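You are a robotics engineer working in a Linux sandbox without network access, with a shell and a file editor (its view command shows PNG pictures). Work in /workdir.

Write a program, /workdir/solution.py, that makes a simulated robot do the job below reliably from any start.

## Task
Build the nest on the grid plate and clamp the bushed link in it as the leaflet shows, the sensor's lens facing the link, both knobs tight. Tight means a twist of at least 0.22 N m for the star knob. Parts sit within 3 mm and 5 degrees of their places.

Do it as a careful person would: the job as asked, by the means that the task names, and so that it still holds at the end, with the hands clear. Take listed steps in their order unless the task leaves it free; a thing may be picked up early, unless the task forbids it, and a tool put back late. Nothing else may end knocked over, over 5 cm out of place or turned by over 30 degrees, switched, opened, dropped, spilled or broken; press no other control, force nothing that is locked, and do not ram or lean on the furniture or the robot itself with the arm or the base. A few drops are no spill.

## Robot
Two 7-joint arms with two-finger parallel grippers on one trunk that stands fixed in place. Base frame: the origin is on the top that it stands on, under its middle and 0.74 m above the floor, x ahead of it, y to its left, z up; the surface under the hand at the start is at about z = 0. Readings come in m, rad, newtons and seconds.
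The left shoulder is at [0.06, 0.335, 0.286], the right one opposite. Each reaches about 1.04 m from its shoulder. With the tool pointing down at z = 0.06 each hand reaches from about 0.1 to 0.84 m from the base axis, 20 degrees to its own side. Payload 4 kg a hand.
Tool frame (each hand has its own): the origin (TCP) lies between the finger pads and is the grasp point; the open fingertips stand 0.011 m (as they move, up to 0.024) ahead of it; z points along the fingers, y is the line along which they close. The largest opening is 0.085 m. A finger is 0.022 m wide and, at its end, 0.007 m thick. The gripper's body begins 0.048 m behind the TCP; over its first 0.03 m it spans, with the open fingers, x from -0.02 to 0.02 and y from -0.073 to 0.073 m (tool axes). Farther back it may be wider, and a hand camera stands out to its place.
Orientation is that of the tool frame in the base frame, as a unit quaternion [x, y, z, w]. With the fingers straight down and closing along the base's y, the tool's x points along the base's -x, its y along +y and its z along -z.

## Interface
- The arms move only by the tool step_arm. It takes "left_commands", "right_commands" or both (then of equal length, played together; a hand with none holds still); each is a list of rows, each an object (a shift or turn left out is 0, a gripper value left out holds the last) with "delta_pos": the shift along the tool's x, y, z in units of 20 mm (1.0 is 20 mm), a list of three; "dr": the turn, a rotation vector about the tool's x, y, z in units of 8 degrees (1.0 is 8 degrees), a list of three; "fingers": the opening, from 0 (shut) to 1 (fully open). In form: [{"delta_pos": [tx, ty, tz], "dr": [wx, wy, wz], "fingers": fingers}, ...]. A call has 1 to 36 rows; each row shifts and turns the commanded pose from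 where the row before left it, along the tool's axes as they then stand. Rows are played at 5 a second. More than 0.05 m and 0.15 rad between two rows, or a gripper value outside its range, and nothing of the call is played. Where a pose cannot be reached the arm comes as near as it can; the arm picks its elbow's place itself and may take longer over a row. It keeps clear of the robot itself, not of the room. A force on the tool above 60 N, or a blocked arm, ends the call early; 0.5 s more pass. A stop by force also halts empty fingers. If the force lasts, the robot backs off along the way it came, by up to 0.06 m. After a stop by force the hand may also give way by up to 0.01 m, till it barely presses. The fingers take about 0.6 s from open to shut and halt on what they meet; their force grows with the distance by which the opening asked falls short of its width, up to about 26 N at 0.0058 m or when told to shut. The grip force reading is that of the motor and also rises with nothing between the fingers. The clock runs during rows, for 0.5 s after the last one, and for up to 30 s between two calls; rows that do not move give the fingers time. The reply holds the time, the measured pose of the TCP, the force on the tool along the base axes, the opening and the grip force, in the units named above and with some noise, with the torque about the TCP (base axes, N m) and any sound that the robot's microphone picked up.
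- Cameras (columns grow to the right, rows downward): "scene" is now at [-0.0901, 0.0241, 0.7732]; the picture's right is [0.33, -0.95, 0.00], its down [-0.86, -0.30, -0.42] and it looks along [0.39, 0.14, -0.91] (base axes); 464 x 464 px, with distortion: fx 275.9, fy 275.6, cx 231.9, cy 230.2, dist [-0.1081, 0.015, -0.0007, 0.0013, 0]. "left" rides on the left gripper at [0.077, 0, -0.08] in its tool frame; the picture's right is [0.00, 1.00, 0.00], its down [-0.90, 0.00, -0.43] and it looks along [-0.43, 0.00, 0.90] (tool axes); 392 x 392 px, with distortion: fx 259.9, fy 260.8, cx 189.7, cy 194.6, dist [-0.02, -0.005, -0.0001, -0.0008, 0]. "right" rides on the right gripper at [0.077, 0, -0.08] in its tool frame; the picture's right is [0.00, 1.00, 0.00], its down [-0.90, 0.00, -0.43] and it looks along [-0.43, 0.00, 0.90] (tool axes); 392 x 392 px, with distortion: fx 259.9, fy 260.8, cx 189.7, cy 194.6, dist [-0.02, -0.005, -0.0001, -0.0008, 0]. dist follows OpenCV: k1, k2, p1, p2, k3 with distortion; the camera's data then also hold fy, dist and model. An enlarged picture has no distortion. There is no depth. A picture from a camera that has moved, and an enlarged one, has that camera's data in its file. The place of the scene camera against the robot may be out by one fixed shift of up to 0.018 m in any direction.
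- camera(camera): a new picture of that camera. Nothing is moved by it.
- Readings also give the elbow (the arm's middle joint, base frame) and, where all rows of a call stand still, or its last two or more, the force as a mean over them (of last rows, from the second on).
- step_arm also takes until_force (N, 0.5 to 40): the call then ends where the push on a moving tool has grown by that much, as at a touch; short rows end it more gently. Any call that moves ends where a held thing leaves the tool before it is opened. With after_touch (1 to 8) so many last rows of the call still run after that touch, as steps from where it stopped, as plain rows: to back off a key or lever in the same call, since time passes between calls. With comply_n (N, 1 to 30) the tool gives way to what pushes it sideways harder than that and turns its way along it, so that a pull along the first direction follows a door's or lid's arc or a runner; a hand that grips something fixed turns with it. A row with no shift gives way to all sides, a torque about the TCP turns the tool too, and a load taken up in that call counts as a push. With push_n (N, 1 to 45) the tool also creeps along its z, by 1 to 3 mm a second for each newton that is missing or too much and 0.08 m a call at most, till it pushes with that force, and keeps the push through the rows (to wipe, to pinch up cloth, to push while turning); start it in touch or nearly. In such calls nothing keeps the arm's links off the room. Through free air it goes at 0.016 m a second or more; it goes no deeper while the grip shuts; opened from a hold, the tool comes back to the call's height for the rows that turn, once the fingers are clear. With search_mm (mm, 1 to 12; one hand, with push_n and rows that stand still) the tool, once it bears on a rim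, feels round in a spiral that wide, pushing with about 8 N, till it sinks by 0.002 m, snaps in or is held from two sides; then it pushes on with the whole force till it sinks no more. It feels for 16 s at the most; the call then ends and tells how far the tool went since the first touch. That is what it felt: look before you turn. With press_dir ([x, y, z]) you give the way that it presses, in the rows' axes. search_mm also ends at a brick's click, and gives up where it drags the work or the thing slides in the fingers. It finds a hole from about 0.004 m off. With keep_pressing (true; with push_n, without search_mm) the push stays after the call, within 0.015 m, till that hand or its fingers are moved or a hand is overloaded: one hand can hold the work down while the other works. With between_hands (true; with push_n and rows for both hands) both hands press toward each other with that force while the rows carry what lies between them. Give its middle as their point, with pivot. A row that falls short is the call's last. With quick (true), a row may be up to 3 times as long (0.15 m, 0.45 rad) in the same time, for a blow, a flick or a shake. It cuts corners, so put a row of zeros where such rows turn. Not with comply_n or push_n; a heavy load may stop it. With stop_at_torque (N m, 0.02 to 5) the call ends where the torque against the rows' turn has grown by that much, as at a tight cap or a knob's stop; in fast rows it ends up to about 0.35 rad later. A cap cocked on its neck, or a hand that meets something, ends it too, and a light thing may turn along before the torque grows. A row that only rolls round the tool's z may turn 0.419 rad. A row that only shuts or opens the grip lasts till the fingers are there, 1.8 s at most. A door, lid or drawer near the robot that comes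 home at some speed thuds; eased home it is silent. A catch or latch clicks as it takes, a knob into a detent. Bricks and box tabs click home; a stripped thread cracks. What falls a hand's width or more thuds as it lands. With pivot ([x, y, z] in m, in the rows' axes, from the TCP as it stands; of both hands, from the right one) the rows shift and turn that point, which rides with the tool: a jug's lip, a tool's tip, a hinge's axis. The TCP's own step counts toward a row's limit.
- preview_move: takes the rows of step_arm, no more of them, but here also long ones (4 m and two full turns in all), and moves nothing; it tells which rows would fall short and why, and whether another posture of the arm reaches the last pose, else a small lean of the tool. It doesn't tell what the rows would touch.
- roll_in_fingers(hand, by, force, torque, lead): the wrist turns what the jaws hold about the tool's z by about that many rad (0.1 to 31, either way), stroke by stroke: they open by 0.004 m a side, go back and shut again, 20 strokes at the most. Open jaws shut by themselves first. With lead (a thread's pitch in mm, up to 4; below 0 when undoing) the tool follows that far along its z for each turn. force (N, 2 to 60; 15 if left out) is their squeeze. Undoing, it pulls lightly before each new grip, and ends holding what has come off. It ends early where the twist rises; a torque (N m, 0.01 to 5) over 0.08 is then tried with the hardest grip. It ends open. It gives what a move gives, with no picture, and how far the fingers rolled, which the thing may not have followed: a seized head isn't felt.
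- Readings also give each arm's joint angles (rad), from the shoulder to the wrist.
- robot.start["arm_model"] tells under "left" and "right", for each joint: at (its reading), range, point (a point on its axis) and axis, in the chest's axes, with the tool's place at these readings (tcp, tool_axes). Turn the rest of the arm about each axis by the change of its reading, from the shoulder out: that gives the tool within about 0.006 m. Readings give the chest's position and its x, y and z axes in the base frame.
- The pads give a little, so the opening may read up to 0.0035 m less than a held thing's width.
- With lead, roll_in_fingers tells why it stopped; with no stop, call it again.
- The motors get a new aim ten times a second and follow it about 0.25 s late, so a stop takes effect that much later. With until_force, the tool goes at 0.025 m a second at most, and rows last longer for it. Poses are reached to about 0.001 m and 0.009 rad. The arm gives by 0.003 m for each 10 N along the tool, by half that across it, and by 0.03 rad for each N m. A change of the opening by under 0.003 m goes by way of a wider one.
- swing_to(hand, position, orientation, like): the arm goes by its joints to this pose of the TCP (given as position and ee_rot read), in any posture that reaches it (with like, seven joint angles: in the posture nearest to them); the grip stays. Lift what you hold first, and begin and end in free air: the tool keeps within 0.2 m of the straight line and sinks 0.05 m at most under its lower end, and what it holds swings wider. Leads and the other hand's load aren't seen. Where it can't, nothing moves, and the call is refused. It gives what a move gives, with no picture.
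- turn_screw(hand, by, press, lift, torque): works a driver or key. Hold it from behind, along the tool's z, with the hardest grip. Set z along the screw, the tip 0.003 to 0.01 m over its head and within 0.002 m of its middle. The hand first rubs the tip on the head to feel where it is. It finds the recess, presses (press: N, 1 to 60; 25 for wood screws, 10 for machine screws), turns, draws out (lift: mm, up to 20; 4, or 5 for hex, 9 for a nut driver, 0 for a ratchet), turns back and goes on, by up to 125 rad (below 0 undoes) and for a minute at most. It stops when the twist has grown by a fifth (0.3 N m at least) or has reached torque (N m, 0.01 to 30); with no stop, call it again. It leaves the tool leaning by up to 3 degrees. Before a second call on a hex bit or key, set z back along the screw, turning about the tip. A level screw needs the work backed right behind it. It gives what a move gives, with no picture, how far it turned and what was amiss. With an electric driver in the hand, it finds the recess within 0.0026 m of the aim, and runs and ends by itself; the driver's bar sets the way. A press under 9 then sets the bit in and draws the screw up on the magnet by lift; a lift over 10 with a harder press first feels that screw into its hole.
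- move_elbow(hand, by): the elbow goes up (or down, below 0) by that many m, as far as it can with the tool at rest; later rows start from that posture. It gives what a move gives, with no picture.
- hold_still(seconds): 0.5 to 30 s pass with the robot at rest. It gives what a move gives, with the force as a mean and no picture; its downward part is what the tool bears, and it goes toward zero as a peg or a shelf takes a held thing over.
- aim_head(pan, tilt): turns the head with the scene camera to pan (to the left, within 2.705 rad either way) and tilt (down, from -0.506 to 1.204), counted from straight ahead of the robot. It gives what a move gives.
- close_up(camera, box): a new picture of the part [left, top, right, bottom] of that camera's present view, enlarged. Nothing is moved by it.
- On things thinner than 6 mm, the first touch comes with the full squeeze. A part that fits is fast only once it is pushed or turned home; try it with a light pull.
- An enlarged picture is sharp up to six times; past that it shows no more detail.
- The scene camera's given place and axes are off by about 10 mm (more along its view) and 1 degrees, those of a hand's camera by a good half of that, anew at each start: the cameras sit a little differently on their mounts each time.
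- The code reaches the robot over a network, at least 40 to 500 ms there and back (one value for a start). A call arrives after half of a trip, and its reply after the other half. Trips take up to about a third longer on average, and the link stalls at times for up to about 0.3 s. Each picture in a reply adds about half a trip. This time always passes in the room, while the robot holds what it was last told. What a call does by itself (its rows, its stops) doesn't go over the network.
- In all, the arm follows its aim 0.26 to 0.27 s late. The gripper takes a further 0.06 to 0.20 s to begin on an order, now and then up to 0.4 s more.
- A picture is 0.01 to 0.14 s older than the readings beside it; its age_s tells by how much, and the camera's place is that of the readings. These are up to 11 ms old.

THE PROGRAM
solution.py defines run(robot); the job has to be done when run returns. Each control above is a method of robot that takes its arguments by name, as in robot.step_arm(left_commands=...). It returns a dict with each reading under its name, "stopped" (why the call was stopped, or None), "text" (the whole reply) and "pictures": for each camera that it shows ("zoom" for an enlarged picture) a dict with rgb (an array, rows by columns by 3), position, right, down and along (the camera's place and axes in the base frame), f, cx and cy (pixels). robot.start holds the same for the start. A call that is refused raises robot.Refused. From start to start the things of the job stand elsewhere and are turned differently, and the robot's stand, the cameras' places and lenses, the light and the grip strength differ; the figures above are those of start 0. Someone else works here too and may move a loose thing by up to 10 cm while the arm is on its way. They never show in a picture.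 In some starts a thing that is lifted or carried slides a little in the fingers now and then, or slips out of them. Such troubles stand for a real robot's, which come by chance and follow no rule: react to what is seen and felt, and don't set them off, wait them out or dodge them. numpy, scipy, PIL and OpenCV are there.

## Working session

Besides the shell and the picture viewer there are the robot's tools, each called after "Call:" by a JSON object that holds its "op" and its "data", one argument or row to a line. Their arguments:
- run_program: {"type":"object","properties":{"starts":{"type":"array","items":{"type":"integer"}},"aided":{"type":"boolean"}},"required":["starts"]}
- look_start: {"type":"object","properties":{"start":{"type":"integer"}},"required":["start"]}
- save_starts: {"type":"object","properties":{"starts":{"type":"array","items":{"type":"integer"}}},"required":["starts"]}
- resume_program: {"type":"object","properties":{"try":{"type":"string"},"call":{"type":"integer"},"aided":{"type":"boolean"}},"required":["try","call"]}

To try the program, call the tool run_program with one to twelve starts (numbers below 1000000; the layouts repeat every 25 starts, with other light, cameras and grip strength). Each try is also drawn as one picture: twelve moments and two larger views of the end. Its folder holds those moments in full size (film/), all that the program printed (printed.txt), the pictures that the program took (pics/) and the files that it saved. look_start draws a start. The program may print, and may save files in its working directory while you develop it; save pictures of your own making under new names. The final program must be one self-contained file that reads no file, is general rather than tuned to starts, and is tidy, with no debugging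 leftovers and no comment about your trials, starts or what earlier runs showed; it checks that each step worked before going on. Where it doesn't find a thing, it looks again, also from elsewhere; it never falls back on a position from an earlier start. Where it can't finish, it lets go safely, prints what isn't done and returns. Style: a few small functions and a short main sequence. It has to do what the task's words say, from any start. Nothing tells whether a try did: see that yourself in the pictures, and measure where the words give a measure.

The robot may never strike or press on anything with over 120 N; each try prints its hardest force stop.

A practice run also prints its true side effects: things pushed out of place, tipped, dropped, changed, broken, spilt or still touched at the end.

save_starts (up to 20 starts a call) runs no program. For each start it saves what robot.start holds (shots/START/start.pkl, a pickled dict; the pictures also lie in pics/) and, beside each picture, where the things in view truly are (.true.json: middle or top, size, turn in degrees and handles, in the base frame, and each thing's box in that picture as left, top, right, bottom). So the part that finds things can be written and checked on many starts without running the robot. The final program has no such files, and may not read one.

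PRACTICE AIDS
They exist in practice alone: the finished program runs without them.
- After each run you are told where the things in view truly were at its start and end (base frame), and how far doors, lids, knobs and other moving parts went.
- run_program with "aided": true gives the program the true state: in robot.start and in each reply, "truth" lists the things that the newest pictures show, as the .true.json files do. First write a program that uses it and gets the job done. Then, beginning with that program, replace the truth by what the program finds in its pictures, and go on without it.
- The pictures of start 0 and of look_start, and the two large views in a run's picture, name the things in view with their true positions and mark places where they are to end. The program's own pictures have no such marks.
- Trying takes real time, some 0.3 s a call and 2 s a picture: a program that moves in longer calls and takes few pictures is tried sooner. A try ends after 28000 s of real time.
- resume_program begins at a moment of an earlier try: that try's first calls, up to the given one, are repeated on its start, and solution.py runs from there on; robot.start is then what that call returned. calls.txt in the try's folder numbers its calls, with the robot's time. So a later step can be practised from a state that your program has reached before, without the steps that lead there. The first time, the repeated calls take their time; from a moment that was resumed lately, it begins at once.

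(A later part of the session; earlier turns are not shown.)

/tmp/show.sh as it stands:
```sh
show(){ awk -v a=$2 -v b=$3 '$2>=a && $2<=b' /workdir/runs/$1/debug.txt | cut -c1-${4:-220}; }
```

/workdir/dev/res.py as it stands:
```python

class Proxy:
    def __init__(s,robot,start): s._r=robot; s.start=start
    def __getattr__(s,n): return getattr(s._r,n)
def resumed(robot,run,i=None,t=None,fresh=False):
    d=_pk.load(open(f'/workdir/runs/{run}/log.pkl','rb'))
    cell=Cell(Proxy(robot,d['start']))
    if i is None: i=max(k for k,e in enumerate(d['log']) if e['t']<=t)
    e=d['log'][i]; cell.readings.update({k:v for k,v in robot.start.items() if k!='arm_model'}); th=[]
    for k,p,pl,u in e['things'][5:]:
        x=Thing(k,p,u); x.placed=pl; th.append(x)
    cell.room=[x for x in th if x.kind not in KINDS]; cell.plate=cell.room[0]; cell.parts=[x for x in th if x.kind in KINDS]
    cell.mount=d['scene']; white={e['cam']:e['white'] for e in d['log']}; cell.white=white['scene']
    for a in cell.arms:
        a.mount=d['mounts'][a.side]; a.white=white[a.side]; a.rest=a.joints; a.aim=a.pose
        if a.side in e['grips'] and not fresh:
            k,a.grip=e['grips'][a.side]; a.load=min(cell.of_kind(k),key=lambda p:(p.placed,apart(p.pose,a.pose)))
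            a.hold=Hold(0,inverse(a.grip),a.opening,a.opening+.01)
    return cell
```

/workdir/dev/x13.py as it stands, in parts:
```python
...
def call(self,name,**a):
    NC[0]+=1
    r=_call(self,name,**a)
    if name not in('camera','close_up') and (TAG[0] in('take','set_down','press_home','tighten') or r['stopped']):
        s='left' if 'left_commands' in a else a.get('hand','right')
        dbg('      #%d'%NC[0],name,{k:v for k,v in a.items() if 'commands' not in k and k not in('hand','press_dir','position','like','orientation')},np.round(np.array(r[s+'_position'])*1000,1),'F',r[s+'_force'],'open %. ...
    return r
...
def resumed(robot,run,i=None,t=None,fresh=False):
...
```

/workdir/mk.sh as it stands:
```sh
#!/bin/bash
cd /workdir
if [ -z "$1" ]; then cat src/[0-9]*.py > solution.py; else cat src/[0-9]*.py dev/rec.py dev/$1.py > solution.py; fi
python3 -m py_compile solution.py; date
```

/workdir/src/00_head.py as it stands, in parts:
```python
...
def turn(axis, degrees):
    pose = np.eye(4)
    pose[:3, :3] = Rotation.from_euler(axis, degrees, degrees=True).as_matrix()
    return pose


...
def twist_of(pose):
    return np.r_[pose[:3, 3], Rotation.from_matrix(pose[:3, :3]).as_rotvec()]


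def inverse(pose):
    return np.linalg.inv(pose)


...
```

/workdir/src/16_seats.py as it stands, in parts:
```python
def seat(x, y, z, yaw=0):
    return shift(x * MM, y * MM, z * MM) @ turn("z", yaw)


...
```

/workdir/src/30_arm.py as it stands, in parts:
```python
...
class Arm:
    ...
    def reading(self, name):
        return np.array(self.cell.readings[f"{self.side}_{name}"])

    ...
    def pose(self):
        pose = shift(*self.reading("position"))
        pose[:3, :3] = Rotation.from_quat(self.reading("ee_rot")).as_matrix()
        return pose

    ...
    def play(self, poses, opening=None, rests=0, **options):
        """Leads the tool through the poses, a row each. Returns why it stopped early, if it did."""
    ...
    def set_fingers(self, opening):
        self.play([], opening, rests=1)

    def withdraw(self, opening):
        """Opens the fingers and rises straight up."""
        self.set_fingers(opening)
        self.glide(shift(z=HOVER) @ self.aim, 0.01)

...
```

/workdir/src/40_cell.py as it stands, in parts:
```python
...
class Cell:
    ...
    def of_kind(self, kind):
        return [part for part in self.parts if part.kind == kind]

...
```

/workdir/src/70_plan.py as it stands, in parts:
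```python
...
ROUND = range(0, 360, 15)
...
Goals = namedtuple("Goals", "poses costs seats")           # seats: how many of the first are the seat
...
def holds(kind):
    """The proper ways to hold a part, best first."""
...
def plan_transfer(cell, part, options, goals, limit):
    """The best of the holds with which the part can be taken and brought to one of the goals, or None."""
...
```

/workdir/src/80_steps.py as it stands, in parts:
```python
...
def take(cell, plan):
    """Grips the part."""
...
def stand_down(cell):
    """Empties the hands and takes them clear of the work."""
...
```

```bash
cd /workdir; grep -n "roll_in" runs/027_start20/calls.txt; sed -n 414,424p runs/027_start20/calls.txt; grep "roll_in" runs/027_start20/debug.txt | cut -c1-220; cat dev/x6.py dev/res.py > dev/x13.py; cat >> dev/x13.py <<'E'

def knob_yaw(arm,y):
    r=arm.cell.call('camera',camera=arm.side)
    return [t['yaw'] for t in r.get('truth',[]) if 'knob' in t['name'] and abs(t['centre'][1]-y)<.01]
def twist(arm,n=6):
    v=[]
    for _ in range(n):
        arm.cell.call('hold_still',seconds=0.5); v.append(arm.reading('torque')[2])
    return np.mean(v),np.std(v)
def grip_knob(cell,part):
    part.placed=False; part.upright=False; seat=part.pose.copy()
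    for _ in range(4):
        plan=plan_transfer(cell,part,holds('knob'),Goals(np.array([seat@turn('z',a) for a in ROUND]),np.zeros(24),24),50)
        try: take(cell,plan); break
        except Trouble as t: pass
    plan.arm.load=None
    return plan.arm
def curve(arm,y,angles,limit=0.7):
    base=arm.aim.copy(); p0=arm.pose.copy(); out=[]
    for a in angles:
        arm.play([base@turn('z',a)],rests=2); m,s=twist(arm)
        out.append('%d/%.1f:%.2f%s'%(a,np.degrees(twist_of(inverse(p0)@arm.pose)[5]),m,knob_yaw(arm,y)))
        if abs(m)>limit: break
    print(' '.join(out),'sd %.3f'%s,flush=True)
def run(robot):
    cell=resumed(robot,'027_start20',i=-1,fresh=True)
    for p in cell.parts: p.placed=True
    print([(t['name'],t['centre'],t['yaw']) for t in cell.call('camera',camera='scene')['truth'] if t['name'] in('star knob','alloy link')])
    for part in sorted(cell.of_kind('knob'),key=lambda p:-p.pose[1,3]):
        y=part.pose[1,3]; seat=part.pose.copy()
        arm=grip_knob(cell,part); print('knob y %.2f gripped'%y,knob_yaw(arm,y),'opening',arm.opening,'force',arm.reading('finger_force'))
        curve(arm,y,range(0,40,1))
        curve(arm,y,range(0,-70,-3))
        curve(arm,y,range(0,90,3))
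        arm.set_fingers(.05); print('open',twist(arm,10),knob_yaw(arm,y))
        arm.withdraw(0.05); part.placed=True; part.pose=seat
    stand_down(cell)
E
./mk.sh x13
```

```text
386:386 808.7 s roll_in_fingers
387:387 868.9 s roll_in_fingers
388:388 932.6 s roll_in_fingers
413:413 1034.3 s roll_in_fingers
414:414 1095.7 s roll_in_fingers
415:415 1152.6 s roll_in_fingers
414 1095.7 s roll_in_fingers
415 1152.6 s roll_in_fingers
416 1153.5 s step_arm
417 1155.8 s step_arm
418 1156.0 s close_up
419 1160.6 s swing_to
420 1164.7 s swing_to
421 1166.2 s step_arm
422 1169.4 s swing_to
423 1172.3 s swing_to
424 1172.5 s camera
  988   809 118       #386 roll_in_fingers {'by': 20, 'force': 20, 'torque': 0.35, 'lead': 1.25} [354.9 249.9 126.9] F [1.7, -0.4, 0.0] open 54.0 None
 1069   869 118       #387 roll_in_fingers {'by': 20, 'force': 20, 'torque': 0.35, 'lead': 1.25} [355.  250.6 125.6] F [0.2, -0.6, -0.3] open 54.0 None
 1177   933 118       #388 roll_in_fingers {'by': 20, 'force': 20, 'torque': 0.35, 'lead': 1.25} [355.2 250.1 123.3] F [0.4, -0.2, 0.4] open 53.3 the twist at the wrist rose to the torque asked for
 1323  1034 125       #413 roll_in_fingers {'by': 20, 'force': 20, 'torque': 0.35, 'lead': 1.25} [355.2 150.1 126.7] F [0.1, -0.3, 0.5] open 51.5 None
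 1406  1096 125       #414 roll_in_fingers {'by': 20, 'force': 20, 'torque': 0.35, 'lead': 1.25} [355.5 149.5 125.3] F [0.3, 0.4, -0.2] open 50.2 None
 1499  1153 125       #415 roll_in_fingers {'by': 20, 'force': 20, 'torque': 0.35, 'lead': 1.25} [355.3 150.  124.3] F [-0.2, 0.9, 1.0] open 50.8 the twist at the wrist rose to the torque asked for
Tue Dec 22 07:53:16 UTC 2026
```

```bash
cd /workdir; ls; cat dev/x13.py; cat dev/res.py; grep -n "def tighten" -A45 src/80_steps.py; grep -n KNOB src/*.py
```

```text
__pycache__
cal0.py
dev
lay.py
mk.sh
mont.py
pics
runs
shots
showlog.py
solution.py
src
start0
v
for n in ('settle','calibrate','calibrate_scene','inspect','suspects','search','next_plan','take','see_grip','bring','set_down','press_home','tighten','misfit','unload','sight'): traced(n)
_st=study
def study(cell,camera,view):
    old=list(cell.parts); _st(cell,camera,view); dbg('study',view.cam,brief([p for p in cell.parts if p not in old]),cell.missing())
_in=inspect
def inspect(cell,g):
    old=list(cell.parts); _in(cell,g); dbg('  inspected',brief([p for p in cell.parts if p not in old]))
_rf=refit
def refit(cell,thing,views,*a,**k):
    r=_rf(cell,thing,views,*a,**k)
    if TAG[0] in('misfit','sight') and views[0].scale(thing.middle)>2500: dbg('    refit',brief(r),'d',np.round((r.thing.middle-thing.middle)*1000,1),'dh %.1f'%(heading(r.thing.pose)-heading(thing.pose)))
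    return r
_fit=fit
def fit(shape,pose,views,*a,**k):
    r=_fit(shape,pose,views,*a,**k)
    if TAG[0]=='see_grip':
        T=inverse(views[0].tool); dbg('    inhand %.2f'%r[1],np.round((place(T@r[0],shape.middle)-place(T@pose,shape.middle))*1000,1),np.round(np.degrees(twist_of(T@r[0]@inverse(T@pose))[3:]),1))
    return r
_call=Cell.call; NC=[0]
def call(self,name,**a):
    NC[0]+=1
    r=_call(self,name,**a)
    if name not in('camera','close_up') and (TAG[0] in('take','set_down','press_home','tighten') or r['stopped']):
        s='left' if 'left_commands' in a else a.get('hand','right')
        dbg('      #%d'%NC[0],name,{k:v for k,v in a.items() if 'commands' not in k and k not in('hand','press_dir','position','like','orientation')},np.round(np.array(r[s+'_position'])*1000,1),'F',r[s+'_force'],'open %.1f'%(r[s+'_opening']*1000),str(r['stopped'])[:170])
    return r
Cell.call=call
_run=run
def run(robot):
    try: _run(robot)
    finally:
        save(CELL[0]); print('t',CELL[0].readings['t'],'real %.0f'%(_tm.time()-T0),'calls',NC[0])

class Proxy:
    def __init__(s,robot,start): s._r=robot; s.start=start
    def __getattr__(s,n): return getattr(s._r,n)
def resumed(robot,run,i=None,t=None,fresh=False):
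    d=_pk.load(open(f'/workdir/runs/{run}/log.pkl','rb'))
    cell=Cell(Proxy(robot,d['start']))
    if i is None: i=max(k for k,e in enumerate(d['log']) if e['t']<=t)
    e=d['log'][i]; cell.readings.update({k:v for k,v in robot.start.items() if k!='arm_model'}); th=[]
    for k,p,pl,u in e['things'][5:]:
        x=Thing(k,p,u); x.placed=pl; th.append(x)
    cell.room=[x for x in th if x.kind not in KINDS]; cell.plate=cell.room[0]; cell.parts=[x for x in th if x.kind in KINDS]
    cell.mount=d['scene']; white={e['cam']:e['white'] for e in d['log']}; cell.white=white['scene']
    for a in cell.arms:
        a.mount=d['mounts'][a.side]; a.white=white[a.side]; a.rest=a.joints; a.aim=a.pose
        if a.side in e['grips'] and not fresh:
            k,a.grip=e['grips'][a.side]; a.load=min(cell.of_kind(k),key=lambda p:(p.placed,apart(p.pose,a.pose)))
            a.hold=Hold(0,inverse(a.grip),a.opening,a.opening+.01)
    return cell

def knob_yaw(arm,y):
    r=arm.cell.call('camera',camera=arm.side)
    return [t['yaw'] for t in r.get('truth',[]) if 'knob' in t['name'] and abs(t['centre'][1]-y)<.01]
def twist(arm,n=6):
    v=[]
    for _ in range(n):
        arm.cell.call('hold_still',seconds=0.5); v.append(arm.reading('torque')[2])
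    return np.mean(v),np.std(v)
def grip_knob(cell,part):
    part.placed=False; part.upright=False; seat=part.pose.copy()
    for _ in range(4):
        plan=plan_transfer(cell,part,holds('knob'),Goals(np.array([seat@turn('z',a) for a in ROUND]),np.zeros(24),24),50)
        try: take(cell,plan); break
        except Trouble as t: pass
    plan.arm.load=None
    return plan.arm
def curve(arm,y,angles,limit=0.7):
    base=arm.aim.copy(); p0=arm.pose.copy(); out=[]
    for a in angles:
        arm.play([base@turn('z',a)],rests=2); m,s=twist(arm)
        out.append('%d/%.1f:%.2f%s'%(a,np.degrees(twist_of(inverse(p0)@arm.pose)[5]),m,knob_yaw(arm,y)))
        if abs(m)>limit: break
    print(' '.join(out),'sd %.3f'%s,flush=True)
def run(robot):
    cell=resumed(robot,'027_start20',i=-1,fresh=True)
    for p in cell.parts: p.placed=True
    print([(t['name'],t['centre'],t['yaw']) for t in cell.call('camera',camera='scene')['truth'] if t['name'] in('star knob','alloy link')])
    for part in sorted(cell.of_kind('knob'),key=lambda p:-p.pose[1,3]):
        y=part.pose[1,3]; seat=part.pose.copy()
        arm=grip_knob(cell,part); print('knob y %.2f gripped'%y,knob_yaw(arm,y),'opening',arm.opening,'force',arm.reading('finger_force'))
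        curve(arm,y,range(0,40,1))
        curve(arm,y,range(0,-70,-3))
        curve(arm,y,range(0,90,3))
        arm.set_fingers(.05); print('open',twist(arm,10),knob_yaw(arm,y))
        arm.withdraw(0.05); part.placed=True; part.pose=seat
    stand_down(cell)

class Proxy:
    def __init__(s,robot,start): s._r=robot; s.start=start
    def __getattr__(s,n): return getattr(s._r,n)
def resumed(robot,run,i=None,t=None,fresh=False):
    d=_pk.load(open(f'/workdir/runs/{run}/log.pkl','rb'))
    cell=Cell(Proxy(robot,d['start']))
    if i is None: i=max(k for k,e in enumerate(d['log']) if e['t']<=t)
    e=d['log'][i]; cell.readings.update({k:v for k,v in robot.start.items() if k!='arm_model'}); th=[]
    for k,p,pl,u in e['things'][5:]:
        x=Thing(k,p,u); x.placed=pl; th.append(x)
    cell.room=[x for x in th if x.kind not in KINDS]; cell.plate=cell.room[0]; cell.parts=[x for x in th if x.kind in KINDS]
    cell.mount=d['scene']; white={e['cam']:e['white'] for e in d['log']}; cell.white=white['scene']
    for a in cell.arms:
        a.mount=d['mounts'][a.side]; a.white=white[a.side]; a.rest=a.joints; a.aim=a.pose
        if a.side in e['grips'] and not fresh:
            k,a.grip=e['grips'][a.side]; a.load=min(cell.of_kind(k),key=lambda p:(p.placed,apart(p.pose,a.pose)))
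            a.hold=Hold(0,inverse(a.grip),a.opening,a.opening+.01)
    return cell
161:def tighten(arm, target):
162-    """Spins the held knob down its stud until the twist rises to the torque."""
163-    knob, arm.load = arm.load, None
164-    for _ in range(8):
165-        stopped = arm.command("roll_in_fingers", by=20, force=20, torque=KNOB_TORQUE, lead=THREAD_PITCH)
166-        knob.pose = target @ shift(z=(arm.pose @ arm.grip)[2, 3] - target[2, 3])
167-        tight = "torque asked" in str(stopped)
168-        if tight or apart(knob.pose, target) > ENTRY["knob"] or knob.pose[2, 3] < target[2, 3] - 3 * MM:
169-            break
170-    arm.withdraw(arm.opening)
171-    return tight
172-
173-
174-def misfit(cell, part, seat, views):
175-    """What the views show to be wrong with a part in its seat; None if nothing is."""
176-    part.pose, part.upright, period = seat, False, KINDS[part.kind].period
177-    middle, reading = part.middle, refit(cell, part, views, 2 * MM)
178-    if reading.share < SURE and period >= 180:
179-        spins = [seat @ turn("z", yaw) for yaw in range(-90, 90, 2)]
180-        part.pose = scan(part.shape, spins, views, np.zeros((1, 3)), 2 * MM, KINDS[part.kind].tint)[0][1]
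181-        reading = max(reading, refit(cell, part, views, 2 * MM), key=lambda reading: reading.share)
182-    share, seen = reading
183-    yaw = (heading(inverse(seat) @ seen.pose) + period / 2) % period - period / 2 if period >= 180 else 0
184-    play = (3.5 if part.kind == "knob" else 2.3) * MM
185-    askew = np.linalg.norm(seen.middle - middle) > play or lean(seen.pose) > 4 or abs(yaw) > 3.5
186-    part.pose = seen.pose if askew else seat
187-    return "is not in its seat" if share < FAINT else "sits askew" if askew else None
188-
189-
190-def check_seat(cell, part, seat, view):
191-    """What is wrong with a part in its seat, if a second look from two sides bears it out."""
192-    fault = misfit(cell, part, seat, [view])
193-    if fault and (views := two_views(cell, part.middle, part.shape.radius + 0.015)):
194-        fault = misfit(cell, part, seat, views)
195-    if fault == "is not in its seat":
196-        cell.lose(part)
197-    return fault
198-
199-
200-def settle(cell, arm, target):
201-    """Leaves the held part in its seat and looks whether it sits well there."""
202-    part = arm.load
203-    tight = tighten(arm, target) if part.kind == "knob" else let_go(arm)
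204-    fault = check_seat(cell, part, target, close_up(arm, Thing(part.kind, target)))
205-    if fault or not tight:
206-        raise Trouble(f"the {part.kind} {fault or 'is not tight'}")
src/16_seats.py:20:KNOB_TORQUE = 0.35      # N m
src/80_steps.py:165:        stopped = arm.command("roll_in_fingers", by=20, force=20, torque=KNOB_TORQUE, lead=THREAD_PITCH)
```

Call:
{"op": "resume_program", "data": {
  "try": "027_start20",
  "call": 420,
  "aided": true
}}

```text
start 20: the program ran to its end; ended at 2886 s after 1559 calls; force stops 0; side effects: none; picture: runs/028_start20/film.png
truly, at the start (base frame, m): rest pad middle [0.478, 0.336, 0.019], turned 130.0 degrees; rest pad middle [0.153, 0.312, 0.019], turned 10.0 degrees; rest pad middle [0.502, 0.467, 0.019], turned 146.0 degrees; locating pin middle [0.517, 0.555, 0.03], turned -131.0 degrees; locating pin middle [0.177, 0.255, 0.03], turned 153.0 degrees; heel post middle [0.52, 0.602, 0.027], turned 54.0 degrees; heel post middle [0.471, 0.243, 0.027], turned 103.0 degrees; alloy link middle [0.181, -0.161, 0.017], turned -22.0 degrees; clamp strap middle [0.403, -0.088, 0.006], turned -4.0 degrees; thick washer middle [0.43, 0.579, 0.011], turned -64.0 degrees; clamp strap middle [0.548, -0.146, 0.006], turned -172.0 degrees; thick washer middle [0.457, 0.525, 0.011], turned -64.0 degrees; star knob middle [0.476, 0.006, 0.011], turned -172.0 degrees; star knob middle [0.466, -0.127, 0.011], turned 175.0 degrees; washer stand middle [0.443, 0.552, 0.006], turned -64.0 degrees; blue parts board middle [0.325, 0.495, 0.011], turned -90.0 degrees
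truly, at the end (base frame, m): rest pad middle [0.255, 0.2, 0.037], turned -20.0 degrees; rest pad middle [0.305, 0.15, 0.037], turned 56.0 degrees; part sensor middle [0.355, 0.3, 0.048], turned -90.0 degrees; locating pin middle [0.306, 0.1, 0.048], turned 78.0 degrees; heel post middle [0.405, 0.15, 0.045], turned -9.0 degrees; heel post middle [0.405, 0.25, 0.045], turned 88.0 degrees; alloy link middle [0.286, 0.2, 0.073], turned -90.0 degrees; orange bush middle [0.307, 0.2, 0.081], turned 84.0 degrees; clamp strap middle [0.354, 0.249, 0.078], turned -90.0 degrees; thick washer middle [0.354, 0.15, 0.087], turned -79.0 degrees; clamp strap middle [0.356, 0.149, 0.078], turned -86.0 degrees; thick washer middle [0.355, 0.25, 0.087], turned -139.0 degrees; star knob middle [0.355, 0.15, 0.101], turned 157.0 degrees; star knob middle [0.355, 0.25, 0.101], turned 149.0 degrees; blue parts board middle [0.325, 0.495, 0.011], turned -90.0 degrees; type block middle [0.335, -0.85, 0.01], turned -90.0 degrees
.5:0.15[-178.0] 54/54.4:0.15[179.0] 57/57.5:0.15[176.0] 60/60.7:0.18[173.0] 63/63.5:0.20[170.0] 66/66.5:0.20[167.0] 69/69.8:0.23[164.0] 72/72.5:0.22[161.0] 75/75.8:0.16[158.0] 78/78.7:0.23[156.0] 81/81.6:0.28[153.0] 84/85.0:0.36[150.0] 87/87.8:0.29[148.0] sd 0.068
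open (np.float64(3.4694469519536144e-19), np.float64(0.01673320053068151)) [148.0]
knob y 0.15 gripped [-175.0] opening 0.0359 force 29.2
0/-0.0:0.01[-175.0] 1/0.8:0.10[-176.0] 2/2.2:0.10[-176.0] 3/3.0:0.12[-176.0] 4/4.0:0.12[-177.0] 5/5.1:0.11[-177.0] 6/6.1:0.13[-178.0] 7/7.4:0.15[-178.0] 8/8.3:0.10[-178.0] 9/9.2:0.12[-178.0] 10/10.1:0.07[-178.0] 11/11.2:0.10[-179.0] 12/12.0:0.10[-179.0] 13/13.5:0.07[-179.0] 14/14.6:0.07[-179.0] 15/15.3:0.04[-179.0] 16/16.3:0.01[-179.0] 17/17.4:0.01[-179.0] 18/18.5:-0.04[-179.0] 19/19.2:-0.05[-178.0] 20/20.3:-0.05[-178.0] 21/21.5:-0.07[-177.0] 22/22.3:-0.03[-177.0] 23/23.0:0.08[-177.0] 24/24.2:0.14[-178.0] 25/25.1:0.13[-179.0] 26/26.2:0.14[-179.0] 27/27.0:0.12[180.0] 28/28.4:0.14[179.0] 29/29.2:0.16[178.0] 30/30.3:0.13[177.0] 31/31.4:0.12[176.0] 32/32.5:0.15[175.0] 33/33.4:0.15[174.0] 34/34.5:0.16[173.0] 35/35.6:0.17[172.0] 36/36.4:0.09[171.0] 37/37.6:0.21[170.0] 38/38.5:0.17[169.0] 39/39.7:0.18[168.0] sd 0.021
0/0.0:0.13[168.0] -3/-3.0:-0.10[170.0] -6/-6.2:-0.10[173.0] -9/-9.5:-0.05[177.0] -12/-12.8:-0.04[180.0] -15/-15.7:-0.07[-177.0] -18/-18.7:-0.07[-174.0] -21/-21.8:-0.03[-171.0] -24/-24.8:-0.08[-168.0] -27/-27.9:-0.04[-165.0] -30/-30.8:-0.05[-162.0] -33/-34.1:-0.04[-159.0] -36/-37.0:-0.02[-156.0] -39/-39.9:-0.04[-153.0] -42/-42.8:-0.04[-150.0] -45/-45.8:-0.03[-147.0] -48/-48.9:-0.05[-144.0] -51/-51.9:-0.02[-141.0] -54/-54.6:-0.00[-138.0] -57/-57.7:-0.03[-135.0] -60/-60.8:-0.00[-132.0] -63/-63.6:-0.03[-129.0] -66/-66.8:-0.00[-126.0] -69/-69.9:-0.01[-123.0] sd 0.017
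0/-0.0:-0.03[-123.0] 3/2.9:0.02[-126.0] 6/6.2:0.04[-129.0] 9/9.3:0.02[-132.0] 12/12.1:0.04[-135.0] 15/15.2:0.03[-138.0] 18/18.1:0.06[-141.0] 21/21.4:0.08[-144.0] 24/24.4:0.05[-147.0] 27/27.2:0.06[-150.0] 30/30.4:0.05[-153.0] 33/33.3:0.06[-156.0] 36/36.5:0.08[-159.0] 39/39.2:0.09[-161.0] 42/42.4:0.10[-164.0] 45/45.8:0.09[-168.0] 48/48.3:0.12[-170.0] 51/51.4:0.12[-174.0] 54/54.7:0.13[-177.0] 57/57.6:0.12[-180.0] 60/60.7:0.18[177.0] 63/63.6:0.17[175.0] 66/66.9:0.15[171.0] 69/69.5:0.22[169.0] 72/72.6:0.19[166.0] 75/75.8:0.23[163.0] 78/78.9:0.25[160.0] 81/81.8:0.24[159.0] 84/84.8:0.27[158.0] 87/87.9:0.26[157.0] sd 0.060
open (np.float64(0.0030000000000000005), np.float64(0.024515301344262524)) [157.0]
```

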